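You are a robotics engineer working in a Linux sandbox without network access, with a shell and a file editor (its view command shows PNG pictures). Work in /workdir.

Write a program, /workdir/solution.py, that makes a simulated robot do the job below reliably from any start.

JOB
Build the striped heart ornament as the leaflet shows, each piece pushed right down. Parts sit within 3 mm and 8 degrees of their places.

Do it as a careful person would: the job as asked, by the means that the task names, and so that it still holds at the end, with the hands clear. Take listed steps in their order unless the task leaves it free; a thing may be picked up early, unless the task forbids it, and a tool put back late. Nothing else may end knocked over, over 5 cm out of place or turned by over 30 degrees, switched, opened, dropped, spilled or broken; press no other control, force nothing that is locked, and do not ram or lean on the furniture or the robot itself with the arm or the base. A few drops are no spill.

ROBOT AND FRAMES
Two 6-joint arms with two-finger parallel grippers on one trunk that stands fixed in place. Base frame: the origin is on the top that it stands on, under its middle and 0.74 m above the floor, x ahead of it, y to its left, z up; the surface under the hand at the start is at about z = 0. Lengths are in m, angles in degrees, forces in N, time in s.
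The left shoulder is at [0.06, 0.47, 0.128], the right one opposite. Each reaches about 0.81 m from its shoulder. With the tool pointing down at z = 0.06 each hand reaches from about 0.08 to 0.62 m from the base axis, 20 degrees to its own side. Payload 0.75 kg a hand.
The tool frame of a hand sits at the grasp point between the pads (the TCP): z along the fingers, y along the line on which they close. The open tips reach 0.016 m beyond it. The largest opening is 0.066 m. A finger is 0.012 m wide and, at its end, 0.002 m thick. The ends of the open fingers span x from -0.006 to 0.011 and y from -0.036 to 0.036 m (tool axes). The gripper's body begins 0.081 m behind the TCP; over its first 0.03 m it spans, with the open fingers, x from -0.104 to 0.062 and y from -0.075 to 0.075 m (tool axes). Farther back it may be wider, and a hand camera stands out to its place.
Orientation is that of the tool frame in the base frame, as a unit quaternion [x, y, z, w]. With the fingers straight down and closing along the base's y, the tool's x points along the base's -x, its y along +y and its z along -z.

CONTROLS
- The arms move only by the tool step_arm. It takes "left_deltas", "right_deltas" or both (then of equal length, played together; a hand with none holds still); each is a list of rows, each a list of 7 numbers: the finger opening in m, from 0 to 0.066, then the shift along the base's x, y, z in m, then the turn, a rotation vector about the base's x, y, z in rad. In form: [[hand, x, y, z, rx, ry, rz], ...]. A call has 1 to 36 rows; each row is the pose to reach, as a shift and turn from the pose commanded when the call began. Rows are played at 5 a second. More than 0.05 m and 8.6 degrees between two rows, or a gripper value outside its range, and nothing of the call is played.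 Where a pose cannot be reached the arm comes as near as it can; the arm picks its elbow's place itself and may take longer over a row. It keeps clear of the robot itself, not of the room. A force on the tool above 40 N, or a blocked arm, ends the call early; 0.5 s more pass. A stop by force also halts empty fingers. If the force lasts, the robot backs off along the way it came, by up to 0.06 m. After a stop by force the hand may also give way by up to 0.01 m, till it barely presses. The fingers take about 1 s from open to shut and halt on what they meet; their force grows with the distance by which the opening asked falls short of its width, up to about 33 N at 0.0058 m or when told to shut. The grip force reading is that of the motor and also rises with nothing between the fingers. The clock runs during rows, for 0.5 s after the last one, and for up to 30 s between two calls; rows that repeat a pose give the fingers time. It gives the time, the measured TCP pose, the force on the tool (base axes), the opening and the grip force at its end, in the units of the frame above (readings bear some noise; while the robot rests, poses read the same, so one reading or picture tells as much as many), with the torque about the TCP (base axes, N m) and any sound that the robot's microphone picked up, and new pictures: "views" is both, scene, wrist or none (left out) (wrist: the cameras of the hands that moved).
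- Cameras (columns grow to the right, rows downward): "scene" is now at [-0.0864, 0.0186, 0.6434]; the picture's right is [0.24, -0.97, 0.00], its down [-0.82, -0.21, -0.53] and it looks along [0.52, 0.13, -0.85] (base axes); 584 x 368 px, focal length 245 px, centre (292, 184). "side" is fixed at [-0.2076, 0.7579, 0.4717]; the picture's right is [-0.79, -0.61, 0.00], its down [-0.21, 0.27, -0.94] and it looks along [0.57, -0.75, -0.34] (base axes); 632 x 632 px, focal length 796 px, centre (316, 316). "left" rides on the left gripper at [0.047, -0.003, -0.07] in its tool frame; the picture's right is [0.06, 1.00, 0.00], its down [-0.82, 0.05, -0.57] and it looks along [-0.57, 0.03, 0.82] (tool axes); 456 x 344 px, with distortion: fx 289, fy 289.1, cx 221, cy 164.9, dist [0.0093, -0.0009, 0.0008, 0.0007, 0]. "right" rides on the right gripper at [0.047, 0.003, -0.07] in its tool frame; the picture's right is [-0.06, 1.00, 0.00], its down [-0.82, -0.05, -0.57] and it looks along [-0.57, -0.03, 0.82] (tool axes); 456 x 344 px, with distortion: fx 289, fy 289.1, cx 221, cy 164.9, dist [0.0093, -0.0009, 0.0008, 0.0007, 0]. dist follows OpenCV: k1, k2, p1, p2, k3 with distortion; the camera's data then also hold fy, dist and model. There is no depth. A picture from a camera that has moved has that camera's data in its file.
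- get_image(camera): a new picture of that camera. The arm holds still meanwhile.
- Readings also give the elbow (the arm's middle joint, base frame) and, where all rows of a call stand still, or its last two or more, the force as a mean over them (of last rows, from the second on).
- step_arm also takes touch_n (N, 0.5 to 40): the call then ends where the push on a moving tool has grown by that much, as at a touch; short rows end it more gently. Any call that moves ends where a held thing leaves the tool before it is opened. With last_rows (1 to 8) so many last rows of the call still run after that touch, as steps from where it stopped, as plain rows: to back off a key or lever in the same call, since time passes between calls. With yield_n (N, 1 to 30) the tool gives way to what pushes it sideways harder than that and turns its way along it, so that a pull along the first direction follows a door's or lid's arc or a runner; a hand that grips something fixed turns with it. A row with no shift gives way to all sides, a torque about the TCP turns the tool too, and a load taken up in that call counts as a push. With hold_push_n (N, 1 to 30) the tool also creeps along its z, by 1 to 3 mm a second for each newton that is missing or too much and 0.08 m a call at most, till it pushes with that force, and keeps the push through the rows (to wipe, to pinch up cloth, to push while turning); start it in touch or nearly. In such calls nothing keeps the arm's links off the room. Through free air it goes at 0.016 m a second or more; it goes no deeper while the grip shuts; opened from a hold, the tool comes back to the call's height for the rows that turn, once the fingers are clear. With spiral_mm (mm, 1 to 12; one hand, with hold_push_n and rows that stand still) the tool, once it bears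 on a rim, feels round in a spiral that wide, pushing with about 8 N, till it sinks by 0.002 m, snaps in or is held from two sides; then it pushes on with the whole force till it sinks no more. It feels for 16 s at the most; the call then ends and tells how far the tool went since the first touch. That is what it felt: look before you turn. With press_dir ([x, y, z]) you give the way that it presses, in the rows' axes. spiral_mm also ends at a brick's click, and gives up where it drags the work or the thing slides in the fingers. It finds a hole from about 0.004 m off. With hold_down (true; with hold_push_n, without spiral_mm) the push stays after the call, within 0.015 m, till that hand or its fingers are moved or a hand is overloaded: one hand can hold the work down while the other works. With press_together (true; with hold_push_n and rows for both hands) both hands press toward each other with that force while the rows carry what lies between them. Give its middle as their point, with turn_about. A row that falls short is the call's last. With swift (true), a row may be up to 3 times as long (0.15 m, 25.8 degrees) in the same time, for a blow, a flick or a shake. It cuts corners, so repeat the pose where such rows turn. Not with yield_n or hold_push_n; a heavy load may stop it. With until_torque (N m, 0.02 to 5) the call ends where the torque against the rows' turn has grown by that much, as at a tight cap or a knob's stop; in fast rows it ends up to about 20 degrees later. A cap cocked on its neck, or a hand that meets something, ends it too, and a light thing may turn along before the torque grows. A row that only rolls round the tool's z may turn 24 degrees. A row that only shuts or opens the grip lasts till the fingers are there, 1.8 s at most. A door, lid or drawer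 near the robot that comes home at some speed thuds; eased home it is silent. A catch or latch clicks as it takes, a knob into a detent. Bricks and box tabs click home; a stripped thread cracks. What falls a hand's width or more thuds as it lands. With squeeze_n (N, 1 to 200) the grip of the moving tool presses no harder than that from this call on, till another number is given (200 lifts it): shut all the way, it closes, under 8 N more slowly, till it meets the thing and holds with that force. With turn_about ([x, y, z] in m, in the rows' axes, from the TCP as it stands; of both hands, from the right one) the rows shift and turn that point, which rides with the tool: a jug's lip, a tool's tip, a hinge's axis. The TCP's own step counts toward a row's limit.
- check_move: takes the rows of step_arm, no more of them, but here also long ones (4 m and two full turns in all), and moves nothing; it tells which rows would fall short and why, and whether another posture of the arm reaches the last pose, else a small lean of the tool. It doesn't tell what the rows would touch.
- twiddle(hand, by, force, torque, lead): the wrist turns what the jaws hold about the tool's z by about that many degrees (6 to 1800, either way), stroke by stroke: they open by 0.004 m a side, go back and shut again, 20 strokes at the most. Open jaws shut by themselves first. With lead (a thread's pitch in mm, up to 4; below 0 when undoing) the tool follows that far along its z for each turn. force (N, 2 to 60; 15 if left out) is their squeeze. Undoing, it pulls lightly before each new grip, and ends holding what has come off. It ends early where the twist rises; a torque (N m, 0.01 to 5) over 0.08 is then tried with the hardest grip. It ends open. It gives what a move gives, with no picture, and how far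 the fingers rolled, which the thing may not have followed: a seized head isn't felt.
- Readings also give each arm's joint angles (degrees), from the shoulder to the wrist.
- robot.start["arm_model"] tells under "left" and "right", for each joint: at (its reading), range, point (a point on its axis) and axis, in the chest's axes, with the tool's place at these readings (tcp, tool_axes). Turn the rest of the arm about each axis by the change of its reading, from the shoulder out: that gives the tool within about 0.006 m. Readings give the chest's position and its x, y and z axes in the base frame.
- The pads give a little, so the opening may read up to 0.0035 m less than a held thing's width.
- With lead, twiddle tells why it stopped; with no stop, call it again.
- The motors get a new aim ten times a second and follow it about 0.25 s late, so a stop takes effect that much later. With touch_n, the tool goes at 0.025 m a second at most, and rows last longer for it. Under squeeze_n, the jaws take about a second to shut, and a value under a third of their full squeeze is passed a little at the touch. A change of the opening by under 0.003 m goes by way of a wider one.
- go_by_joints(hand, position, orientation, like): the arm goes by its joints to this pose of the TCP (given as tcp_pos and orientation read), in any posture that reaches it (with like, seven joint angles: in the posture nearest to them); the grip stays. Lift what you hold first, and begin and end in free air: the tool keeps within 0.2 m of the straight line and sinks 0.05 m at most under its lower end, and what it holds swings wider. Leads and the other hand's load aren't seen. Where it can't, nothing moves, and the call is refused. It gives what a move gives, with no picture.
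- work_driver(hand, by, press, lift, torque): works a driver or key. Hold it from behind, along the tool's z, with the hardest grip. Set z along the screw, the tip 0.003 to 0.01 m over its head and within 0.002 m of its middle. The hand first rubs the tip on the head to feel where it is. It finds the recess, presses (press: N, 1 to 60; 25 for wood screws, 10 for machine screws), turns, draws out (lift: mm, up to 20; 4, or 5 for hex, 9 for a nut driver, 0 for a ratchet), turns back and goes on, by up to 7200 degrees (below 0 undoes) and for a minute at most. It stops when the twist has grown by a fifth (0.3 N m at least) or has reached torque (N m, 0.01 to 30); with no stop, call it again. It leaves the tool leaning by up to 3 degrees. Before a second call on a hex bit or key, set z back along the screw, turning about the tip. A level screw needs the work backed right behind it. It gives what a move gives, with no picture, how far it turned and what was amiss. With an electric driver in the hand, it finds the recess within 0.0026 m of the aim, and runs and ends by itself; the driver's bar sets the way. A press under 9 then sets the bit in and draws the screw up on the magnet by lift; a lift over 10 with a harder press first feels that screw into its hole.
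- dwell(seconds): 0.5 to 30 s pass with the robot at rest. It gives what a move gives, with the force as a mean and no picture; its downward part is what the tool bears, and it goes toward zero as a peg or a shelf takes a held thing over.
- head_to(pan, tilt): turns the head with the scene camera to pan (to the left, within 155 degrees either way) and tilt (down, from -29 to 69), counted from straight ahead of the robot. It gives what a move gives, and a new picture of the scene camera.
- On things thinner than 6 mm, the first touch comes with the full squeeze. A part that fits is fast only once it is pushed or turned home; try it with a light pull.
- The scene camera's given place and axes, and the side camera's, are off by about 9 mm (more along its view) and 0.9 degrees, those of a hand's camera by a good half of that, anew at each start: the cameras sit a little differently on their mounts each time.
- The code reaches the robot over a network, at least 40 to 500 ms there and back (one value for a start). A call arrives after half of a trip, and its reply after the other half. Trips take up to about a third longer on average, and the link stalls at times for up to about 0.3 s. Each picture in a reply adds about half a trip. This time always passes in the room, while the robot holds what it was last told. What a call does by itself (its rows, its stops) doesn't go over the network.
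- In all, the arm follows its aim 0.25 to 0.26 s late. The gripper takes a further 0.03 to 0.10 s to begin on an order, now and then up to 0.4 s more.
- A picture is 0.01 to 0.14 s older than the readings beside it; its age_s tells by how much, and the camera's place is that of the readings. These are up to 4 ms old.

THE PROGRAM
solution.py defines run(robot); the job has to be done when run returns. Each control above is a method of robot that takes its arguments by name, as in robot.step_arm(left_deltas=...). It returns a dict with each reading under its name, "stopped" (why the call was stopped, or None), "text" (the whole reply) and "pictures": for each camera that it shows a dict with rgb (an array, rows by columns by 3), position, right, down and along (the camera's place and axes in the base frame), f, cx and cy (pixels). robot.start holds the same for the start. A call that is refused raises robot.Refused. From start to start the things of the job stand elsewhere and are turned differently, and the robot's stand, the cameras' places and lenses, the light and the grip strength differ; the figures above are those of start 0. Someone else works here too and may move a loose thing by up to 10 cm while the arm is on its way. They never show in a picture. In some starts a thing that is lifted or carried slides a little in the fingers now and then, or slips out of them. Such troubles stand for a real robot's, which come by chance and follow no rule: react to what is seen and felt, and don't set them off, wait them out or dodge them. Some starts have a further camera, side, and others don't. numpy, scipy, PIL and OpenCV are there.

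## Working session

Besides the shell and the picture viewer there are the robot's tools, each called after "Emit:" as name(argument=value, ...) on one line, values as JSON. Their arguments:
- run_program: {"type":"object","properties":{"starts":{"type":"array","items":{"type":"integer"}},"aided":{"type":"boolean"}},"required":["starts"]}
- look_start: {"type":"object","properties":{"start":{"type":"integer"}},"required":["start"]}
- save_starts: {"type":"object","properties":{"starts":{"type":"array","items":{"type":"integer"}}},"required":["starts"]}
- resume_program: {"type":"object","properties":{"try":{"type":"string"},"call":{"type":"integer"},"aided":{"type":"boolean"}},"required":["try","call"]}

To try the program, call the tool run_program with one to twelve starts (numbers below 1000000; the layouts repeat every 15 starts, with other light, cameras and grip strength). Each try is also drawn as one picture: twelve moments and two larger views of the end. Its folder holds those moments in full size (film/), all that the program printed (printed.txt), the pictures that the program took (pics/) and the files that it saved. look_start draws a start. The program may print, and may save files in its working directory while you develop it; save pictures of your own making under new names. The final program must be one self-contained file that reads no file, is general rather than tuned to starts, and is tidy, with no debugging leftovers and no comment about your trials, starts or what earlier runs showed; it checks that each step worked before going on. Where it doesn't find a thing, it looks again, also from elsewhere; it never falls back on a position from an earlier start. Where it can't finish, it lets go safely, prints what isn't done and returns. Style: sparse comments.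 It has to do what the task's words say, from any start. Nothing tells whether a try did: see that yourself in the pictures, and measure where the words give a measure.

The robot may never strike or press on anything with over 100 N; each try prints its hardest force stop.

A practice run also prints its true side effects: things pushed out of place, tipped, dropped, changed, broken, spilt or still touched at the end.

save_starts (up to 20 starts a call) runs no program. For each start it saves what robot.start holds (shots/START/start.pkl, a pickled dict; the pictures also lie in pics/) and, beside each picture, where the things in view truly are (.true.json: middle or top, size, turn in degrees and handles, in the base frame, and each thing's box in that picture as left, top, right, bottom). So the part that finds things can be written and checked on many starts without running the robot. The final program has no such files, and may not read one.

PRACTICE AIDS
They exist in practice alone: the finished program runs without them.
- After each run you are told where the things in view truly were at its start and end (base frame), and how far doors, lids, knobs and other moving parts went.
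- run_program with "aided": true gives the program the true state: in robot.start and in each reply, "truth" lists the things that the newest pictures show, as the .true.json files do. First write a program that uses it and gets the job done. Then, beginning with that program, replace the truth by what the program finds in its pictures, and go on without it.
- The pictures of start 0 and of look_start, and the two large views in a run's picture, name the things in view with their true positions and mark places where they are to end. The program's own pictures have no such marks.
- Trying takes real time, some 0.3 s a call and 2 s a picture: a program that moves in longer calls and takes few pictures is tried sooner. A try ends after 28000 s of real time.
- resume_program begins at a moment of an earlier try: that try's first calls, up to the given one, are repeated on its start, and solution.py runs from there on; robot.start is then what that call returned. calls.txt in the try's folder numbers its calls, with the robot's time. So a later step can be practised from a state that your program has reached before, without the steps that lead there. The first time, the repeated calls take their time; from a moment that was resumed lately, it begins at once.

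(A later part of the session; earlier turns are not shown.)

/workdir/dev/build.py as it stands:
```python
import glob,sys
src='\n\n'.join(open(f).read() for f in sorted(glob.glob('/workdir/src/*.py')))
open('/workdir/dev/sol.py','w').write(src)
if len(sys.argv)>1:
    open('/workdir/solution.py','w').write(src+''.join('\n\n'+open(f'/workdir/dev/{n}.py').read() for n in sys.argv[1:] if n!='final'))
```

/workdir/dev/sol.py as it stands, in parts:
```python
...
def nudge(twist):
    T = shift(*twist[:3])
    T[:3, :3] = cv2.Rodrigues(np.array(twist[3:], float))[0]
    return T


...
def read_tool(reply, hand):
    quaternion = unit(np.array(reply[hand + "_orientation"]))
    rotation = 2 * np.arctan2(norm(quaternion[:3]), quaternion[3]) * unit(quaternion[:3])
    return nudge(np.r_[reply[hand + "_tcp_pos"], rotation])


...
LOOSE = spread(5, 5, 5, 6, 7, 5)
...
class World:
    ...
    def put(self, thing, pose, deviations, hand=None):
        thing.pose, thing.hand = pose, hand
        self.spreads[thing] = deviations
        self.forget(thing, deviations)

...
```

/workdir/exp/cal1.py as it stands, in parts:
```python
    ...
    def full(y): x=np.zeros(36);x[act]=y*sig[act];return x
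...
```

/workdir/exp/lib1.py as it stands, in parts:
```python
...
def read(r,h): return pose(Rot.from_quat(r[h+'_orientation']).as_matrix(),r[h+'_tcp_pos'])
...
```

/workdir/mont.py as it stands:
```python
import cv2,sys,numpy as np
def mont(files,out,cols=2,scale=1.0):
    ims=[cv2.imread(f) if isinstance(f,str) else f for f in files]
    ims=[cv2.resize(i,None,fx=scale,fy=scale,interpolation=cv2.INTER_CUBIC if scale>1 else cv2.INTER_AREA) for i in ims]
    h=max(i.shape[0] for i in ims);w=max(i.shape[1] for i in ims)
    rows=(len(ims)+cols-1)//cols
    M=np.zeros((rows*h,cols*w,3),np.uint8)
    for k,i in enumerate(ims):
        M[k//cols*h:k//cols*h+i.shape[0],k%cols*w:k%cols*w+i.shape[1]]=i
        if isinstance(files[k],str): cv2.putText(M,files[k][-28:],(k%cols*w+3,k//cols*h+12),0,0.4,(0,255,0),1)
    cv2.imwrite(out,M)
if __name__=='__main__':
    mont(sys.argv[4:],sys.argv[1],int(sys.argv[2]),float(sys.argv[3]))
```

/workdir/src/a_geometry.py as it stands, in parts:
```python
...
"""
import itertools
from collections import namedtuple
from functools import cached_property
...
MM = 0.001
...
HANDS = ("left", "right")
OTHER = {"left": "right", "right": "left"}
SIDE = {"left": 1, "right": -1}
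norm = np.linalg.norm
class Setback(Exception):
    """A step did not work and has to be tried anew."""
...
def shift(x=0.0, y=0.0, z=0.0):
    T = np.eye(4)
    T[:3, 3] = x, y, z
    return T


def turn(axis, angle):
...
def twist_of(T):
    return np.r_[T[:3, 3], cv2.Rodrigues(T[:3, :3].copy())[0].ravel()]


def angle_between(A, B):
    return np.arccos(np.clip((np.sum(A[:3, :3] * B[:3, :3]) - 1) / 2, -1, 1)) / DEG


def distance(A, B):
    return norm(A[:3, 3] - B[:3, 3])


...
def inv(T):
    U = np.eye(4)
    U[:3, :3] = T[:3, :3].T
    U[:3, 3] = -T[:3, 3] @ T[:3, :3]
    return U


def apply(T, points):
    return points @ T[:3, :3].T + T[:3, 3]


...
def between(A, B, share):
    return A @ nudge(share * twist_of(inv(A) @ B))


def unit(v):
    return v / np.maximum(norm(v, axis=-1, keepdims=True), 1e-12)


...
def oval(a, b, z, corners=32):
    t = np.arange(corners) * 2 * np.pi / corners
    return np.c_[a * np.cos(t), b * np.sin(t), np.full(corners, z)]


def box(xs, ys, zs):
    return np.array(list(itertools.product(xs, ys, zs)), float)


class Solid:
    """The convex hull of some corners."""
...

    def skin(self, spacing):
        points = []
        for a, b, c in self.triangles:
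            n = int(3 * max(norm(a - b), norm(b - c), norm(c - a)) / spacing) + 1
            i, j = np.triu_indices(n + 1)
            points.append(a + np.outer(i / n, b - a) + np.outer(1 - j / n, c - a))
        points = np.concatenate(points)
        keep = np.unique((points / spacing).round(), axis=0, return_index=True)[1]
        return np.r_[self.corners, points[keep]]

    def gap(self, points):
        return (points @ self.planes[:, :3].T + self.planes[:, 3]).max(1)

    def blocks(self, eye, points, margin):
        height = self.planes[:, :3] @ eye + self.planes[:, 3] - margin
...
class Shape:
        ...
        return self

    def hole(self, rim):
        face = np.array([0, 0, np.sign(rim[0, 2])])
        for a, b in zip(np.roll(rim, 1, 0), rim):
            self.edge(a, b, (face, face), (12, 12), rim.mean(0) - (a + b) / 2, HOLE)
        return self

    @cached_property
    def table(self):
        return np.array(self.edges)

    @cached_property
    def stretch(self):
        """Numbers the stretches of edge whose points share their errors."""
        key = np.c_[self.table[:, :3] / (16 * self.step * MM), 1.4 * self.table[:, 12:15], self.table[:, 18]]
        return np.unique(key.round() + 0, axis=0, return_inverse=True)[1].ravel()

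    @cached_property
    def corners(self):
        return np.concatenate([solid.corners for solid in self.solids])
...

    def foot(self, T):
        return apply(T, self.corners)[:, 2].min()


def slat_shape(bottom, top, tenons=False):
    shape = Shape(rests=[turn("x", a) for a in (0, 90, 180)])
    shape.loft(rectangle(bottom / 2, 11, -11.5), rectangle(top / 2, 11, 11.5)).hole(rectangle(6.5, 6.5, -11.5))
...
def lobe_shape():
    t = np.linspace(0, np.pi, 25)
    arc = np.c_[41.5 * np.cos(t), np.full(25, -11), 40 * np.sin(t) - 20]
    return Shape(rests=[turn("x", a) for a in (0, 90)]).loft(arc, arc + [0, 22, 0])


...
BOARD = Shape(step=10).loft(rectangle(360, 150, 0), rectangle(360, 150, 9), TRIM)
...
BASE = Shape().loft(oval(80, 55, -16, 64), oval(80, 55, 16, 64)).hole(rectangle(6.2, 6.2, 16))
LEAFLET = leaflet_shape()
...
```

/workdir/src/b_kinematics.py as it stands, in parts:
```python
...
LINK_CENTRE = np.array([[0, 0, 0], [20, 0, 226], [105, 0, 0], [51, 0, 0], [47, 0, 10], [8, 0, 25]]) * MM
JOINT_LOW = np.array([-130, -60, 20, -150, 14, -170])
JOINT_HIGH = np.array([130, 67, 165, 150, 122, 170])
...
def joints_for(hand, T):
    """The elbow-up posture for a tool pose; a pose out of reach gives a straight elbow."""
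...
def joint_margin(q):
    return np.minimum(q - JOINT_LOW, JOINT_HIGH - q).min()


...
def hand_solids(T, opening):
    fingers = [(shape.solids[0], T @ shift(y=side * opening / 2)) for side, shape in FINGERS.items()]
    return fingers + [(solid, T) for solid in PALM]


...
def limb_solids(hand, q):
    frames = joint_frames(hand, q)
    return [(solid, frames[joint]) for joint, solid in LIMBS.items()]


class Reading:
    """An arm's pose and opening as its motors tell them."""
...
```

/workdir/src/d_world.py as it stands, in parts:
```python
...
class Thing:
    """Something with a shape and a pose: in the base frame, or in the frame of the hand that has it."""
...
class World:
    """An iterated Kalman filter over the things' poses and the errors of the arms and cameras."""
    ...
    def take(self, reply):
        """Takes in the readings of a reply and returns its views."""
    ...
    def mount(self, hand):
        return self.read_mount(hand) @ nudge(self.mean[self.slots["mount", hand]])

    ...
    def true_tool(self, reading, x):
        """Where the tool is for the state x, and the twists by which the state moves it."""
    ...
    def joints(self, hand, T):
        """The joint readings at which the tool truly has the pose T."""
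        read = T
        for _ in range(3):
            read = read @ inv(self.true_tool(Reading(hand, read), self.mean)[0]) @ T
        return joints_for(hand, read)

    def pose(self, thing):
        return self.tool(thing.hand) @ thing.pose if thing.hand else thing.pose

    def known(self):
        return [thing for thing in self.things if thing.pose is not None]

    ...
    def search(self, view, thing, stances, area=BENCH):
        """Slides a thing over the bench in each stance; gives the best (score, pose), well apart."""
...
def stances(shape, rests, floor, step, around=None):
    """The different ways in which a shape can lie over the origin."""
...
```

View /workdir/v/m.png

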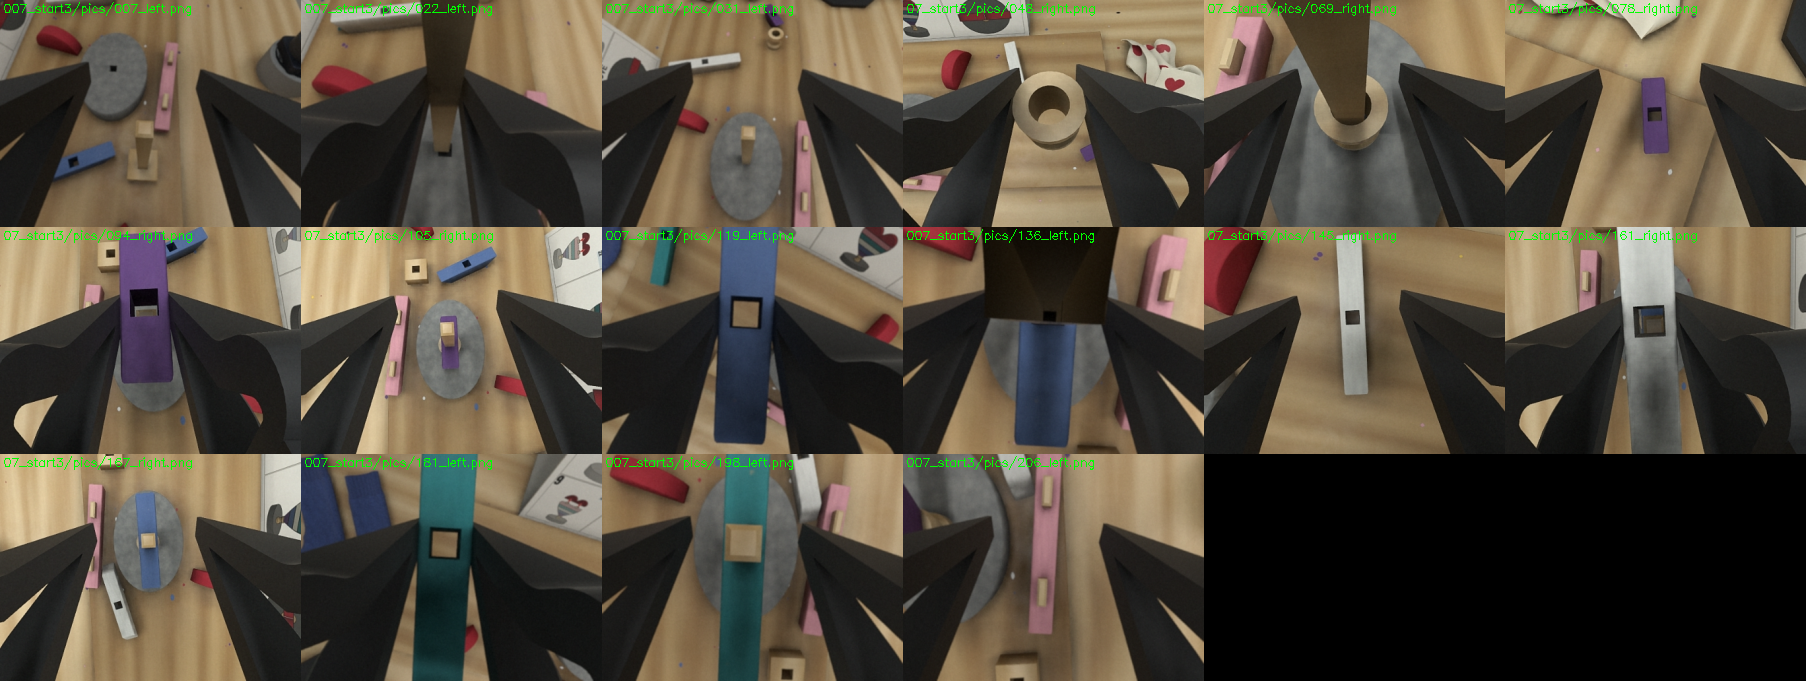

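```bash
cd /workdir && python3 - <<'E'
import re,pickle
p='src/a_geometry.py';s=open(p).read()
s=s.replace('import itertools\n','import heapq\nimport itertools\n')
s=s.replace('''    def skin(self, spacing):
        points = []
''','''    @cached_property
    def skin(self):
        points, spacing = [], max(4 * MM, self.radius / 12)
''')
s=s.replace('''    def gap(self, points):
        return (points @ self.planes[:, :3].T + self.planes[:, 3]).max(1)

''','')
s=s.replace('''    @cached_property
    def skin(self):
        return np.concatenate([solid.skin(8 * MM) for solid in self.solids])

''','')
s=s.replace('''    def foot(self, T):
        return apply(T, self.corners)[:, 2].min()
''','''    def foot(self, T):
        return apply(T, self.corners)[:, 2].min()

    def at(self, T):
        return [(solid, T) for solid in self.solids]
''')
open(p,'w').write(s)
p='src/b_kinematics.py';s=open(p).read()
s=s.replace('JOINT_LOW = np.array([-130, -60, 20,','JOINT_LOW = np.array([-130, -60, 38,')
s=s.replace('''    return np.minimum(q - JOINT_LOW, JOINT_HIGH - q).min()
''','''    bracket_to_forearm = 100 + 0.4 * (180 - abs(q[5])) - q[4]
    return min(np.minimum(q - JOINT_LOW, JOINT_HIGH - q).min(), bracket_to_forearm)
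''')
open(p,'w').write(s)
st=pickle.load(open('shots/3/start.pkl','rb'))
m=st['arm_model']['right'];print({k:(v if k in('tcp',) else '') for k,v in m.items()} if isinstance(m,dict) else m)
print([j['range'] for j in (m['joints'] if isinstance(m['joints'],list) else m['joints'].values())])
E
cat > src/e_room.py <<'E'
# ---------------------------------------------------------------- free room and routes

WIDE = 0.066
AMPLE = 0.025
PARKED = {hand: shift(0.27, 0.5 * SIDE[hand], 0.27) @ turn("z", 30 * SIDE[hand]) @ turn("y", 180) for hand in HANDS}
TRUNK = [Solid(oval(58, 58, 0, 12), oval(58, 58, 90, 12)),
         Solid(oval(28, 28, 80, 8), oval(28, 28, 650, 8) - [100, 0, 0]),
         *[Solid(*[oval(r, r, z, 12) + [60, y, 0] for r, z in ((105, 0), (75, 160))]) for y in (-470, 470)]]
FLOOR = Solid(box((-500, 1000), (-1000, 1000), (-100, 9)))
UNSEEN = Solid(box((-500, 1000), (-1000, 1000), (-100, 175)))
OUTSKIRTS = [Solid(box(xs, side * np.array(ys), (-100, top))) for side in (1, -1)
             for xs, ys, top in (((-500, 1000), (360, 1000), 55), ((540, 1000), (480, 1000), 260),
                                 ((-500, 1000), (660, 1000), 1000))]


class Obstacles:
    def __init__(self, solids):
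        self.planes = [solid.planes @ inv(T) for solid, T in solids]
        self.stack = np.concatenate(self.planes)
        self.starts = np.cumsum([0] + [len(planes) for planes in self.planes[:-1]])

    def gap(self, solids, least=AMPLE):
        for solid, T in solids:
            stack = self.stack @ T
            apart = np.maximum.reduceat((solid.corners @ stack[:, :3].T).min(0) + stack[:, 3], self.starts)
            for k in np.flatnonzero(apart < least):
                planes = self.planes[k] @ T
                least = min(least, (solid.skin @ planes[:, :3].T + planes[:, 3]).max(1).min())
        return least


class Room:
    """The room in which one hand may move."""

    def __init__(self, world, hand, without=(), other_parked=False):
        self.hand = hand
        other = OTHER[hand]
        tool = PARKED[other] if other_parked else world.tool(other)
        solids = [(solid, np.eye(4)) for solid in TRUNK]
        solids += hand_solids(tool, world.readings[other].opening) + limb_solids(other, joints_for(other, tool))
        for thing in world.known():
            if thing.hand != hand and thing not in without and thing.shape is not BOARD:
                solids += thing.shape.at(world.pose(thing))
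        self.things = Obstacles(solids)
        self.ground = Obstacles([(solid, np.eye(4)) for solid in OUTSKIRTS + [FLOOR if world.surveyed else UNSEEN]])

    def gap(self, T, opening, load=(), low=False):
        """The hand's clearance, up to AMPLE; if low, its fingers and load may come down to the bench."""
        q = joints_for(self.hand, T)
        if joint_margin(q) < 0:
            return -1.0
        return self.posture_gap(q, opening, load, low)

    def posture_gap(self, q, opening, load=(), low=False):
        T = tool_at(self.hand, q)
        parts = hand_solids(T, opening) + limb_solids(self.hand, q)[1:]
        carried = [(solid, T @ U) for solid, U in load]
        return self.things.gap(parts + carried, self.ground.gap(parts[2:] if low else parts + carried))

    def route(self, start, goal, opening, load=()):
        """The postures of the shortest clear way found between two tool poses, or None."""
        ends = [joints_for(self.hand, T) for T in (start, goal)]
        tight = [(self.posture_gap(q, opening, load) - 2 * MM, T) for q, T in zip(ends, (start, goal))]

        def clear(q):
            T = tool_at(self.hand, q)
            need = min([AMPLE] + [gap + max(0.1, -10 * gap) * distance(T, end) for gap, end in tight])
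            return self.posture_gap(q, opening, load) >= need

        def length(a, b):
            return norm((a - b) * [1, 1, 1, 0.4, 0.5, 0.25])

        chance = np.random.default_rng(0)
        stops = [start, goal, PARKED[self.hand]] + [tool_at(self.hand, q) for q in np.linspace(*ends, 5)[1:-1]]
        vias = [shift(z=z) @ T for T in stops for z in (0.04, 0.09, 0.15, 0.22)]
        vias += [shift(*chance.uniform([-0.15, -0.2, 0], [0.15, 0.2, 0.25])) @ T for T in stops * 10]
        vias = [joints_for(self.hand, T) for T in vias]
        nodes = ends + [q for q in vias if joint_margin(q) > 0 and clear(q)]
        queue, reached = [(0, 0, (0, 0))], set()
        while queue:
            _, way, path = heapq.heappop(queue)
            a, b = nodes[path[-2]], nodes[path[-1]]
            if path[-1] in reached or not all(map(clear, np.linspace(a, b, int(length(a, b) / 2) + 2)[1:-1])):
                continue
            if path[-1] == 1:
                return [nodes[k] for k in path[1:]]
            reached.add(path[-1])
            for k, q in enumerate(nodes):
                further = way + length(b, q) + 5
                heapq.heappush(queue, (further + length(q, ends[1]), further, path + (k,)))
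        return None


def viewpoints(mount, point, reach):
    """Tool poses that show a point just beyond the fingertips."""
    sight = unit(np.array([0, -0.2, 1]))
    back = inv(shift(*apply(mount, reach * sight)))
    return [shift(*point) @ turn("z", azimuth) @ turn("y", 180 + tilt) @ back
            for azimuth in range(0, 360, 15) for tilt in (-15, 0, 20, 40, 55, 65)]
E
cat > src/f_arms.py <<'E'
# ---------------------------------------------------------------- moving

FRICTION = np.array([0.08, 0.55, 0.5, 0.05, 0.05, 0.05])


class Arms:
    """Moves the tools to true poses, leading each joint by as much as its friction holds it back."""

    def __init__(self, robot, world):
        self.robot, self.world = robot, world
        self.opening = {hand: WIDE for hand in HANDS}
        self.friction = {hand: FRICTION.copy() for hand in HANDS}
        self.aim = {hand: world.readings[hand].q for hand in HANDS}

    def send(self, hand, postures, views="none", **options):
        while postures:
            count = len(postures) if len(postures) <= 36 else 30
            batch, postures = postures[:count], postures[count:]
            origin = tool_at(hand, self.aim[hand])
            rows = [[self.opening[hand], *(T - origin)[:3, 3].tolist(), *twist_of(T @ inv(origin))[3:].tolist()]
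                    for T in (tool_at(hand, q) for q in batch)]
            reply = self.robot.step_arm(**{hand + "_deltas": rows}, views="none" if postures else views, **options)
            pictures = self.world.take(reply)
            self.aim[hand] = self.world.readings[hand].q if reply["stopped"] else batch[-1]
            if reply["stopped"]:
                raise Setback(f"the {hand} arm stopped: {reply['stopped']}")
        return pictures

    def follow(self, hand, poses, views="none", touching=False):
        """In free air, what is left of the last move's error is made up for."""
        if not touching:
            self.aim[hand] = self.world.readings[hand].q
        postures = [self.world.joints(hand, T) for T in poses]
        led, last, way = [], self.aim[hand], np.zeros(6)
        for q in postures:
            moving = np.abs(q - last) > 0.03
            way, last = np.where(moving, np.sign(q - last), way), np.where(moving, q, last)
            led.append(q + way * self.friction[hand])
        return self.send(hand, led + led[-1:] * 3 + postures[-1:], views)

    def straight(self, hand, goal, step=0.012, **options):
        start = tool_at(hand, self.aim[hand]) if options.get("touching") else self.world.readings[hand].tool
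        start = self.world.true_tool(Reading(hand, start), self.world.mean)[0]
        count = int(max(distance(start, goal) / step, angle_between(start, goal) / 4)) + 1
        return self.follow(hand, [between(start, goal, k / count) for k in range(1, count + 1)], **options)

    def load(self, hand):
        return [part for thing in self.world.known() if thing.hand == hand for part in thing.shape.at(thing.pose)]

    def travel(self, hand, goal, views="none"):
        route = Room(self.world, hand).route(self.world.tool(hand), goal, WIDE, self.load(hand))
        if route is None:
            raise Setback(f"the {hand} arm finds no clear way")
        poses = []
        for a, b in zip(route, route[1:]):
            fine = [tool_at(hand, q) for q in np.linspace(a, b, 11)]
            rows = 10 * max(max(distance(A, B) / 0.03, angle_between(A, B) / 6.5) for A, B in zip(fine, fine[1:]))
            speeds = np.r_[0.3, 0.7, np.ones(max(0, int(rows) - 1)), 0.7, 0.3]
            poses += [tool_at(hand, a + (b - a) * share) for share in speeds.cumsum() / speeds.sum()]
        return self.follow(hand, poses, views)

    def park(self, hand):
        if distance(self.world.tool(hand), PARKED[hand]) > 0.03:
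            self.travel(hand, PARKED[hand])

    def grip(self, hand, opening, views="none"):
        self.opening[hand] = float(opening)
        return self.send(hand, [self.aim[hand]] * 2, views)

    def picture(self, camera):
        return self.world.take(self.robot.get_image(camera=camera))[0]
E
cat > dev/survey0.py <<'E'
import pickle,time
class Rec:
    def __init__(s,robot): s.robot=robot;s.start=robot.start;s.Refused=robot.Refused;s.log=[('start',{},robot.start)]
    def __getattr__(s,n):
        def f(**kw):
            r=getattr(s.robot,n)(**kw);s.log.append((n,kw,r));return r
        return f
def make_things():
    return [Thing('cast',BASE,'stone'),Thing('striped',LEAFLET,'white'),Thing('purple',slat_shape(26,70),'purple'),Thing('blue',slat_shape(70,110),'blue'),Thing('white',slat_shape(110,142),'white'),Thing('teal',slat_shape(142,162),'teal'),Thing('pink',slat_shape(162,168,True),'pink'),Thing('red',lobe_shape(),'red'),Thing('red',lobe_shape(),'red')]
def run(robot):
    robot=Rec(robot)
    try:
        TH=make_things();w=World(TH,robot.start);w.surveyed=False;w.take(robot.start);a=Arms(robot,w)
        for h in HANDS: a.park(h)
        v=w.take(robot.head_to(pan=0,tilt=57))[0]
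        for t in TH:
            r=w.search(v,t,stances(t.shape,t.shape.rests,0,3,0) if t.shape is LEAFLET else stances(t.shape,t.shape.rests[:1],.009,6))
            r=[p for _,p in r if all(distance(p,o.pose)>.04 for o in w.known())]
            if r: w.put(t,r[0],LOOSE)
        for h in HANDS:
            room=Room(w,h);seen=[]
            pts=[TH[0].pose[:3,3]]*2+[np.array([x,y*SIDE[h],.02]) for x,y in((.42,.1),(.42,.26),(.22,.26),(.17,.08),(.3,.18))]+[TH[0].pose[:3,3]]
            for p in pts:
                c=[T for r in(.34,.39) for T in viewpoints(w.mount(h),p,r) if room.gap(T,WIDE)>=AMPLE and joint_margin(joints_for(h,T))>6]
                f=lambda T:min([norm((joints_for(h,T)-q)*[1,1,1,.7,1,.4]) for q in seen],default=-100*abs(T[2,2]+.8))-.1*abs(joints_for(h,T)[5]-w.readings[h].q[5])
                T=max(c,key=f);seen.append(joints_for(h,T));a.travel(h,T,'wrist')
            T=shift(.3,.1*SIDE[h],.24)@turn('z',90*SIDE[h])@turn('y',210);a.travel(h,T)
            g=np.random.default_rng(1)
            for k in range(14):
                U=shift(*g.normal(0,.002,2),-.005*(k%7))@T;a.straight(h,U,.003);robot.log.append(('err',{},twist_of(inv(shift(*U[:3,3]))@w.tool(h)@inv(U)@shift(*U[:3,3]))))
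            a.park(h)
    finally: pickle.dump(robot.log,open('log.pkl','wb'))
E
python3 dev/build.py survey0
```

```text
{'at': '', 'range': '', 'point': '', 'axis': '', 'slides': '', 'tcp': [0.322, -0.1441, 0.102], 'tool_axes': ''}Traceback (most recent call last):
  File "<stdin>", line 37, in <module>
KeyError: 'joints'
```

Emit:
run_program(starts=[0,4,8,10,12], aided=true)

```text
start 0: the program crashed; ended at 196 s after 37 calls; force stops 0; side effects: none; picture: runs/010_start0/film.png
truly, at the start (base frame, m): square dowel middle [0.255, 0.18, 0.09], turned -90.0 degrees; wooden spool middle [0.085, -0.046, 0.017], turned 167.0 degrees; purple heart slat middle [0.427, -0.118, 0.021], turned 86.0 degrees; blue heart slat middle [0.446, 0.345, 0.021], turned -147.0 degrees; white heart slat middle [0.561, -0.259, 0.012], turned 152.0 degrees; teal heart slat middle [0.188, 0.229, 0.018], turned -75.0 degrees; pink heart slat middle [0.228, -0.293, 0.027], turned -15.0 degrees; red heart lobe middle [0.31, 0.256, 0.029], turned 155.0 degrees; red heart lobe middle [0.203, 0.062, 0.029], turned 61.0 degrees; cast oval base middle [0.31, 0.035, 0.025], turned -90.0 degrees; heart project board middle [0.35, 0.035, 0.015], turned -90.0 degrees; tea towel middle [0.357, -0.45, 0.021], its own corners [[0.471, -0.361, 0.014], [0.468, -0.447, 0.01], [0.261, -0.543, 0.001], [0.388, -0.409, 0.046]], 21% lying open; striped ornament leaflet middle [0.596, 0.035, 0.133], turned -90.0 degrees; thread spool middle [0.66, -0.515, 0.022], turned 90.0 degrees
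truly, at the end (base frame, m): square dowel middle [0.255, 0.18, 0.09], turned -90.0 degrees; wooden spool middle [0.085, -0.046, 0.017], turned 167.0 degrees; purple heart slat middle [0.427, -0.118, 0.021], turned 86.0 degrees; blue heart slat middle [0.446, 0.345, 0.021], turned -147.0 degrees; white heart slat middle [0.561, -0.259, 0.012], turned 152.0 degrees; teal heart slat middle [0.188, 0.229, 0.018], turned -75.0 degrees; pink heart slat middle [0.228, -0.293, 0.027], turned -15.0 degrees; red heart lobe middle [0.31, 0.256, 0.029], turned 155.0 degrees; red heart lobe middle [0.203, 0.062, 0.029], turned 61.0 degrees; blue sock middle [0.349, 0.495, 0.004], its own corners (two of the hem, then the upper outer ends) [[0.208, 0.533, 0.005], [0.341, 0.43, 0.005], [0.501, 0.502, 0.006], [0.474, 0.552, 0.007]], the middle of its top edge [0.32, 0.5, 0.001], 100% lying open; blue sock middle [0.349, 0.59, 0.004], its own corners (two of the hem, then the upper outer ends) [[0.208, 0.628, 0.005], [0.341, 0.525, 0.005], [0.501, 0.597, 0.006], [0.474, 0.647, 0.007]], the middle of its top edge [0.32, 0.595, 0.001], 100% lying open; tea towel middle [0.357, -0.45, 0.021], its own corners [[0.471, -0.361, 0.014], [0.468, -0.447, 0.01], [0.261, -0.543, 0.001], [0.388, -0.409, 0.046]], 21% lying open; art brush middle [0.632, 0.584, 0.126], turned -152.0 degrees; art brush middle [0.632, 0.602, 0.126], turned 160.0 degrees; art brush middle [0.643, 0.577, 0.125], turned -155.0 degrees; art brush middle [0.639, 0.611, 0.126], turned 128.0 degrees
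Traceback (most recent call last):
  File "solution.py", line 1058, in run
    T=max(c,key=f);seen.append(joints_for(h,T));a.travel(h,T,'wrist')
                                                ~~~~~~~~^^^^^^^^^^^^^
  File "solution.py", line 1019, in travel
    return self.follow(hand, poses, views)
           ~~~~~~~~~~~^^^^^^^^^^^^^^^^^^^^
  File "solution.py", line 998, in follow
    return self.send(hand, led + led[-1:] * 3 + postures[-1:], views)
           ~~~~~~~~~^^^^^^^^^^^^^^^^^^^^^^^^^^^^^^^^^^^^^^^^^^^^^^^^^
  File "solution.py", line 985, in send
    raise Setback(f"the {hand} arm stopped: {reply['stopped']}")
<run_path>.Setback: the right arm stopped: stopped in row 24 (right hand): the arm was blocked (upper arm on something outside); the commanded pose is now the measured one

start 4: the program crashed; ended at 192 s after 37 calls; force stops 0; side effects: none; picture: runs/010_start4/film.png
truly, at the start (base frame, m): square dowel middle [0.255, 0.18, 0.09], turned -90.0 degrees; wooden spool middle [0.44, 0.06, 0.026], turned 95.0 degrees; purple heart slat middle [0.217, -0.025, 0.021], turned -80.0 degrees; blue heart slat middle [0.333, 0.198, 0.021], turned 7.0 degrees; white heart slat middle [0.417, -0.171, 0.021], turned 40.0 degrees; teal heart slat middle [0.445, 0.31, 0.021], turned -156.0 degrees; pink heart slat middle [0.297, -0.307, 0.027], turned -16.0 degrees; red heart lobe middle [0.326, 0.338, 0.029], turned 84.0 degrees; red heart lobe middle [0.135, -0.133, 0.02], turned 37.0 degrees; cast oval base middle [0.31, 0.035, 0.025], turned -90.0 degrees; heart project board middle [0.35, 0.035, 0.015], turned -90.0 degrees; tea towel middle [0.357, -0.45, 0.021], its own corners [[0.471, -0.361, 0.014], [0.468, -0.447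, 0.01], [0.261, -0.543, 0.001], [0.388, -0.409, 0.046]], 21% lying open; striped ornament leaflet middle [0.596, 0.035, 0.133], turned -90.0 degrees
truly, at the end (base frame, m): square dowel middle [0.255, 0.18, 0.09], turned -90.0 degrees; wooden spool middle [0.44, 0.06, 0.026], turned 95.0 degrees; purple heart slat middle [0.217, -0.025, 0.021], turned -80.0 degrees; blue heart slat middle [0.333, 0.198, 0.021], turned 7.0 degrees; white heart slat middle [0.417, -0.171, 0.021], turned 40.0 degrees; teal heart slat middle [0.445, 0.31, 0.021], turned -156.0 degrees; pink heart slat middle [0.297, -0.307, 0.027], turned -16.0 degrees; red heart lobe middle [0.326, 0.338, 0.029], turned 84.0 degrees; red heart lobe middle [0.135, -0.133, 0.02], turned 37.0 degrees; blue sock middle [0.349, 0.495, 0.004], its own corners (two of the hem, then the upper outer ends) [[0.208, 0.533, 0.005], [0.341, 0.43, 0.005], [0.501, 0.502, 0.006], [0.474, 0.552, 0.007]], the middle of its top edge [0.32, 0.5, 0.001], 100% lying open; blue sock middle [0.349, 0.59, 0.004], its own corners (two of the hem, then the upper outer ends) [[0.208, 0.628, 0.005], [0.341, 0.525, 0.005], [0.501, 0.597, 0.006], [0.474, 0.647, 0.007]], the middle of its top edge [0.32, 0.595, 0.001], 100% lying open; tea towel middle [0.357, -0.45, 0.021], its own corners [[0.471, -0.361, 0.014], [0.468, -0.447, 0.01], [0.261, -0.543, 0.001], [0.388, -0.409, 0.046]], 21% lying open; art brush middle [0.632, 0.584, 0.126], turned -152.0 degrees; art brush middle [0.632, 0.602, 0.126], turned 160.0 degrees; art brush middle [0.643, 0.577, 0.125], turned -155.0 degrees; cast oval base middle [0.31, 0.035, 0.025], turned -90.0 degrees
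Traceback (most recent call last):
  File "solution.py", line 1058, in run
    T=max(c,key=f);seen.append(joints_for(h,T));a.travel(h,T,'wrist')
                                                ~~~~~~~~^^^^^^^^^^^^^
  File "solution.py", line 1019, in travel
    return self.follow(hand, poses, views)
           ~~~~~~~~~~~^^^^^^^^^^^^^^^^^^^^
  File "solution.py", line 998, in follow
    return self.send(hand, led + led[-1:] * 3 + postures[-1:], views)
           ~~~~~~~~~^^^^^^^^^^^^^^^^^^^^^^^^^^^^^^^^^^^^^^^^^^^^^^^^^
  File "solution.py", line 985, in send
    raise Setback(f"the {hand} arm stopped: {reply['stopped']}")
<run_path>.Setback: the right arm stopped: stopped in row 17 (right hand): the arm was blocked (upper arm on something outside); the commanded pose is now the measured one

start 8: the program crashed; ended at 182 s after 36 calls; force stops 0; side effects: none; picture: runs/010_start8/film.png
truly, at the start (base frame, m): square dowel middle [0.255, 0.18, 0.09], turned -90.0 degrees; wooden spool middle [0.306, 0.195, 0.026], turned 32.0 degrees; purple heart slat middle [0.437, -0.016, 0.021], turned 144.0 degrees; blue heart slat middle [0.273, 0.266, 0.021], turned 163.0 degrees; white heart slat middle [0.172, -0.081, 0.017], turned 62.0 degrees; teal heart slat middle [0.457, 0.345, 0.021], turned 120.0 degrees; pink heart slat middle [0.264, -0.249, 0.027], turned 178.0 degrees; red heart lobe middle [0.41, 0.124, 0.029], turned 114.0 degrees; red heart lobe middle [0.183, 0.172, 0.027], turned -154.0 degrees; cast oval base middle [0.31, 0.035, 0.025], turned -90.0 degrees; heart project board middle [0.35, 0.035, 0.015], turned -90.0 degrees; striped ornament leaflet middle [0.596, 0.035, 0.133], turned -90.0 degrees; tea towel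 middle [0.357, -0.45, 0.021], its own corners [[0.471, -0.361, 0.014], [0.468, -0.447, 0.01], [0.261, -0.543, 0.001], [0.388, -0.409, 0.046]], 21% lying open; blue sock middle [0.349, 0.495, 0.004], its own corners (two of the hem, then the upper outer ends) [[0.208, 0.533, 0.005], [0.341, 0.43, 0.005], [0.501, 0.502, 0.006], [0.474, 0.552, 0.007]], the middle of its top edge [0.32, 0.5, 0.001], 100% lying open
truly, at the end (base frame, m): square dowel middle [0.255, 0.18, 0.09], turned -90.0 degrees; wooden spool middle [0.306, 0.195, 0.026], turned 32.0 degrees; purple heart slat middle [0.437, -0.016, 0.021], turned 144.0 degrees; blue heart slat middle [0.273, 0.266, 0.021], turned 163.0 degrees; white heart slat middle [0.172, -0.081, 0.017], turned 62.0 degrees; teal heart slat middle [0.457, 0.345, 0.021], turned 120.0 degrees; pink heart slat middle [0.264, -0.249, 0.027], turned 178.0 degrees; red heart lobe middle [0.41, 0.124, 0.029], turned 114.0 degrees; red heart lobe middle [0.183, 0.172, 0.027], turned -154.0 degrees; blue sock middle [0.349, 0.495, 0.004], its own corners (two of the hem, then the upper outer ends) [[0.208, 0.533, 0.005], [0.341, 0.43, 0.005], [0.501, 0.502, 0.006], [0.474, 0.552, 0.007]], the middle of its top edge [0.32, 0.5, 0.001], 100% lying open; blue sock middle [0.349, 0.59, 0.004], its own corners (two of the hem, then the upper outer ends) [[0.208, 0.628, 0.005], [0.341, 0.525, 0.005], [0.501, 0.597, 0.006], [0.474, 0.647, 0.007]], the middle of its top edge [0.32, 0.595, 0.001], 100% lying open; tea towel middle [0.357, -0.45, 0.021], its own corners [[0.471, -0.361, 0.014], [0.468, -0.447, 0.01], [0.261, -0.543, 0.001], [0.388, -0.409, 0.046]], 21% lying open; art brush middle [0.632, 0.584, 0.126], turned -152.0 degrees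; art brush middle [0.632, 0.602, 0.126], turned 160.0 degrees; art brush middle [0.643, 0.577, 0.125], turned -155.0 degrees; art brush middle [0.639, 0.611, 0.126], turned 128.0 degrees
Traceback (most recent call last):
  File "solution.py", line 1058, in run
    T=max(c,key=f);seen.append(joints_for(h,T));a.travel(h,T,'wrist')
                                                ~~~~~~~~^^^^^^^^^^^^^
  File "solution.py", line 1019, in travel
    return self.follow(hand, poses, views)
           ~~~~~~~~~~~^^^^^^^^^^^^^^^^^^^^
  File "solution.py", line 998, in follow
    return self.send(hand, led + led[-1:] * 3 + postures[-1:], views)
           ~~~~~~~~~^^^^^^^^^^^^^^^^^^^^^^^^^^^^^^^^^^^^^^^^^^^^^^^^^
  File "solution.py", line 985, in send
    raise Setback(f"the {hand} arm stopped: {reply['stopped']}")
<run_path>.Setback: the right arm stopped: stopped in row 24 (right hand): the arm was blocked (upper arm on something outside); the commanded pose is now the measured one

start 10: the program ran to its end; ended at 234 s after 54 calls; force stops 0; side effects: none; picture: runs/010_start10/film.png
truly, at the start (base frame, m): square dowel middle [0.255, 0.08, 0.09], turned -90.0 degrees; wooden spool middle [0.36, -0.208, 0.026], turned 60.0 degrees; purple heart slat middle [0.462, -0.286, 0.021], turned 80.0 degrees; blue heart slat middle [0.217, 0.153, 0.021], turned 37.0 degrees; white heart slat middle [0.167, -0.125, 0.011], turned -93.0 degrees; teal heart slat middle [0.448, 0.207, 0.021], turned 86.0 degrees; pink heart slat middle [0.332, -0.285, 0.027], turned -21.0 degrees; red heart lobe middle [0.298, 0.267, 0.029], turned -119.0 degrees; red heart lobe middle [0.446, -0.072, 0.029], turned -90.0 degrees; cast oval base middle [0.31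, -0.065, 0.025], turned -90.0 degrees; heart project board middle [0.35, -0.065, 0.015], turned -90.0 degrees; tea towel middle [0.357, -0.55, 0.021], its own corners [[0.471, -0.461, 0.014], [0.468, -0.547, 0.01], [0.261, -0.643, 0.001], [0.388, -0.509, 0.046]], 21% lying open; striped ornament leaflet middle [0.596, -0.065, 0.133], turned -90.0 degrees; blue sock middle [0.349, 0.395, 0.004], its own corners (two of the hem, then the upper outer ends) [[0.208, 0.433, 0.005], [0.341, 0.33, 0.005], [0.501, 0.402, 0.006], [0.474, 0.452, 0.007]], the middle of its top edge [0.321, 0.4, 0.001], 100% lying open; thread spool middle [0.66, -0.615, 0.022], turned 90.0 degrees
truly, at the end (base frame, m): square dowel middle [0.255, 0.08, 0.09], turned -90.0 degrees; wooden spool middle [0.36, -0.208, 0.026], turned 60.0 degrees; purple heart slat middle [0.462, -0.286, 0.021], turned 80.0 degrees; blue heart slat middle [0.217, 0.153, 0.021], turned 37.0 degrees; white heart slat middle [0.167, -0.125, 0.011], turned -93.0 degrees; teal heart slat middle [0.448, 0.207, 0.021], turned 86.0 degrees; pink heart slat middle [0.332, -0.285, 0.027], turned -21.0 degrees; red heart lobe middle [0.298, 0.267, 0.029], turned -119.0 degrees; red heart lobe middle [0.446, -0.072, 0.029], turned -90.0 degrees; tea towel middle [0.357, -0.55, 0.021], its own corners [[0.471, -0.461, 0.014], [0.468, -0.547, 0.01], [0.261, -0.643, 0.001], [0.388, -0.509, 0.046]], 21% lying open; blue sock middle [0.349, 0.49, 0.004], its own corners (two of the hem, then the upper outer ends) [[0.208, 0.528, 0.005], [0.341, 0.425, 0.005], [0.501, 0.497, 0.006], [0.474, 0.547, 0.007]], the middle of its top edge [0.32, 0.495, 0.001], 100% lying open; blue sock middle [0.349, 0.395, 0.004], its own corners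 (two of the hem, then the upper outer ends) [[0.208, 0.433, 0.005], [0.341, 0.33, 0.005], [0.501, 0.402, 0.006], [0.474, 0.452, 0.007]], the middle of its top edge [0.321, 0.4, 0.001], 100% lying open; art brush middle [0.632, 0.502, 0.126], turned 160.0 degrees; art brush middle [0.632, 0.484, 0.126], turned -152.0 degrees; art brush middle [0.639, 0.511, 0.126], turned 128.0 degrees; art brush middle [0.643, 0.477, 0.125], turned -155.0 degrees

start 12: the program crashed; ended at 194 s after 37 calls; force stops 0; side effects: none; picture: runs/010_start12/film.png
truly, at the start (base frame, m): square dowel middle [0.255, 0.18, 0.09], turned -90.0 degrees; wooden spool middle [0.212, -0.152, 0.026], turned -109.0 degrees; purple heart slat middle [0.17, 0.052, 0.011], turned -59.0 degrees; blue heart slat middle [0.334, 0.211, 0.021], turned -118.0 degrees; white heart slat middle [0.209, -0.257, 0.021], turned -106.0 degrees; teal heart slat middle [0.446, 0.156, 0.021], turned -109.0 degrees; pink heart slat middle [0.37, -0.205, 0.027], turned -93.0 degrees; red heart lobe middle [0.103, 0.033, 0.02], turned -1.0 degrees; red heart lobe middle [0.494, -0.238, 0.029], turned -2.0 degrees; cast oval base middle [0.31, 0.035, 0.025], turned -90.0 degrees; heart project board middle [0.35, 0.035, 0.015], turned -90.0 degrees; striped ornament leaflet middle [0.596, 0.035, 0.133], turned -90.0 degrees; tea towel middle [0.357, -0.45, 0.021], its own corners [[0.47, -0.361, 0.014], [0.467, -0.447, 0.01], [0.261, -0.543, 0.001], [0.388, -0.409, 0.046]], 21% lying open
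truly, at the end (base frame, m): square dowel middle [0.255, 0.18, 0.09], turned -90.0 degrees; wooden spool middle [0.212, -0.152, 0.026], turned -109.0 degrees; purple heart slat middle [0.17, 0.052, 0.011], turned -59.0 degrees; blue heart slat middle [0.334, 0.211, 0.021], turned -118.0 degrees; white heart slat middle [0.209, -0.257, 0.021], turned -106.0 degrees; teal heart slat middle [0.446, 0.156, 0.021], turned -109.0 degrees; pink heart slat middle [0.37, -0.205, 0.027], turned -93.0 degrees; red heart lobe middle [0.103, 0.033, 0.02], turned -1.0 degrees; red heart lobe middle [0.494, -0.238, 0.029], turned -2.0 degrees; blue sock middle [0.349, 0.495, 0.004], its own corners (two of the hem, then the upper outer ends) [[0.208, 0.532, 0.005], [0.341, 0.429, 0.005], [0.501, 0.502, 0.006], [0.474, 0.552, 0.007]], the middle of its top edge [0.321, 0.5, 0.001], 100% lying open; blue sock middle [0.349, 0.59, 0.004], its own corners (two of the hem, then the upper outer ends) [[0.208, 0.627, 0.005], [0.341, 0.524, 0.005], [0.501, 0.597, 0.006], [0.474, 0.647, 0.007]], the middle of its top edge [0.321, 0.595, 0.001], 100% lying open; tea towel middle [0.357, -0.45, 0.021], its own corners [[0.47, -0.361, 0.014], [0.467, -0.447, 0.01], [0.261, -0.543, 0.001], [0.388, -0.409, 0.046]], 21% lying open; art brush middle [0.633, 0.584, 0.126], turned -152.0 degrees; art brush middle [0.632, 0.602, 0.126], turned 160.0 degrees; art brush middle [0.643, 0.576, 0.125], turned -155.0 degrees; art brush middle [0.639, 0.611, 0.126], turned 128.0 degrees
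Traceback (most recent call last):
  File "solution.py", line 1058, in run
    T=max(c,key=f);seen.append(joints_for(h,T));a.travel(h,T,'wrist')
                                                ~~~~~~~~^^^^^^^^^^^^^
  File "solution.py", line 1019, in travel
    return self.follow(hand, poses, views)
           ~~~~~~~~~~~^^^^^^^^^^^^^^^^^^^^
  File "solution.py", line 998, in follow
    return self.send(hand, led + led[-1:] * 3 + postures[-1:], views)
           ~~~~~~~~~^^^^^^^^^^^^^^^^^^^^^^^^^^^^^^^^^^^^^^^^^^^^^^^^^
  File "solution.py", line 985, in send
    raise Setback(f"the {hand} arm stopped: {reply['stopped']}")
<run_path>.Setback: the right arm stopped: stopped in row 23 (right hand): the arm was blocked (upper arm on something outside); the commanded pose is now the measured one
```

```bash
cd /workdir/dev && cat > t1.py <<'E'
from sol import *
import pickle,glob
np.set_printoptions(precision=2,suppress=True,linewidth=200)
for s in (0,4,8,10,12):
    L=pickle.load(open(f'../runs/010_start{s}/log.pkl','rb'))
    r=L[-1][2];print(s,r['right_elbow'],r['right_joint angles'],'min elbow y',min(x[2]['right_elbow'][1] for x in L if x[0]=='step_arm'))
    E=np.array([x[2] for x in L if x[0]=='err'])*[1e3,1e3,1e3,57,57,57]
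    print(' rms',np.sqrt((E**2).mean(0)),'max',abs(E).max(0))
    print({l[:90] for x in L if x[0]=='step_arm' for l in x[2]['text'].split('\n') if not l.startswith(('left_','right_','chest','head','clock')) and 'joints allow' not in l})
print(L[0][2]['arm_model']['right']['range'])
E
python3 t1.py; ls ../runs/010_start0/film | tail -4; cd ..; python3 mont.py v/m.png 2 0.8 $(ls runs/010_start0/film/*.png | tail -2)
```

```text
0 [-0.0192, -0.567, 0.4071] [50.9, -35.2, 0.0, 114.5, 9.8, 99.8, 83.9] min elbow y -0.567
 rms [1.36 0.9  1.09 0.16 0.19 0.21] max [2.25 1.51 2.2  0.26 0.29 0.49]
{'the right upper arm leant on something, up to 30 N', 'stopped in row 24 (right hand): the arm was blocked (upper arm on something outside); the ', 'stops so far: 1'}
4 [-0.0359, -0.56, 0.4039] [43.0, -36.7, 0.0, 122.0, 22.4, 81.5, 101.2] min elbow y -0.56
 rms [1.19 1.1  1.33 0.21 0.21 0.21] max [2.18 2.1  2.8  0.43 0.39 0.39]
{'stopped in row 17 (right hand): the arm was blocked (upper arm on something outside); the ', 'hardest press of base, trunk or arm so far: 45 N', 'the right upper arm leant on something, up to 47 N', 'stops so far: 1'}
8 [-0.013, -0.5689, 0.408] [53.5, -35.0, 0.0, 114.5, 9.1, 99.8, 84.6] min elbow y -0.5689
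 rms [1.02 0.95 1.01 0.19 0.18 0.2 ] max [1.87 2.1  1.9  0.41 0.43 0.35]
{'stopped in row 24 (right hand): the arm was blocked (upper arm on something outside); the ', 'the right upper arm leant on something, up to 27 N', 'stops so far: 1'}
10 [-0.018, -0.458, 0.424] [-9.1, -26.1, 0.0, 106.1, 1.4, 101.3, 20.9] min elbow y -0.5881
 rms [0.93 0.94 1.22 0.15 0.15 0.16] max [1.85 2.28 2.5  0.43 0.35 0.39]
set()
12 [-0.0201, -0.565, 0.4072] [49.9, -35.3, 0.0, 115.0, 10.7, 99.3, 84.2] min elbow y -0.565
 rms [0.69 0.81 1.31 0.15 0.17 0.17] max [1.27 1.69 2.4  0.33 0.29 0.35]
{'stopped in row 23 (right hand): the arm was blocked (upper arm on something outside); the ', 'stops so far: 1', 'the right upper arm leant on something, up to 25 N'}
[[-175.0, 175.0], [-104.0, 70.0], [0.0, 0.0], [2.0, 178.0], [-175.0, 175.0], [-105.0, 126.0], [-175.0, 175.0]]
08_135s.png
09_153s.png
10_176s.png
11_196s.png
```

View /workdir/v/m.png

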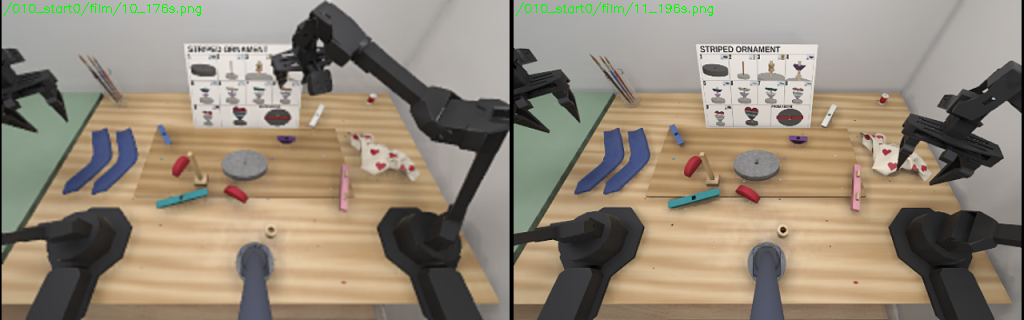

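```bash
cd /workdir/dev && cat > t1.py <<'E'
from sol import *
import pickle,glob
np.set_printoptions(precision=2,suppress=True,linewidth=200)
im=np.full((600,1500,3),255,np.uint8)
cols=[(255,0,0),(0,160,0),(0,0,255),(0,0,0),(200,0,200)]
for s,col in zip((0,4,8,10,12),cols):
    L=pickle.load(open(f'../runs/010_start{s}/log.pkl','rb'))
    q=Reading('right',read_tool(L[-1][2],'right')).q;so,T=limb_solids('right',q)[0];print(apply(T,so.corners)[:,1].min())
    S=[x for x in L if x[0] in('step_arm','err')];prev=None
    for k,x in enumerate(S):
        if x[0]=='err':
            h='left' if 'left_deltas' in S[k-1][1] else 'right'
            p=S[k-2] if S[k-2][0]!='err' else S[k-3]
            T=read_tool(S[k-1][2],h);U=inv(nudge(np.r_[0,0,0,x[2][3:]]))@T;U[:3,3]=T[:3,3]-x[2][:3]
            q0=joints_for(h,read_tool(p[2],h));want=joints_for(h,U)-q0;got=joints_for(h,T)-q0
            for j in range(6):
                cv2.circle(im,(int(j%3*500+250+want[j]*80),int(j//3*300+150-(got-want)[j]*300)),3,col,-1)
for j in range(6):
    cv2.line(im,(j%3*500+20,j//3*300+150),(j%3*500+480,j//3*300+150),(0,0,0));cv2.line(im,(j%3*500+250,j//3*300+30),(j%3*500+250,j//3*300+270),(0,0,0))
cv2.imwrite('../v/m.png',im)
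E
python3 t1.py
```

```text
-0.6627376638816533
-0.651871517910992
-0.6667112696584199
-0.5186904025877533
-0.6612157172716218
```

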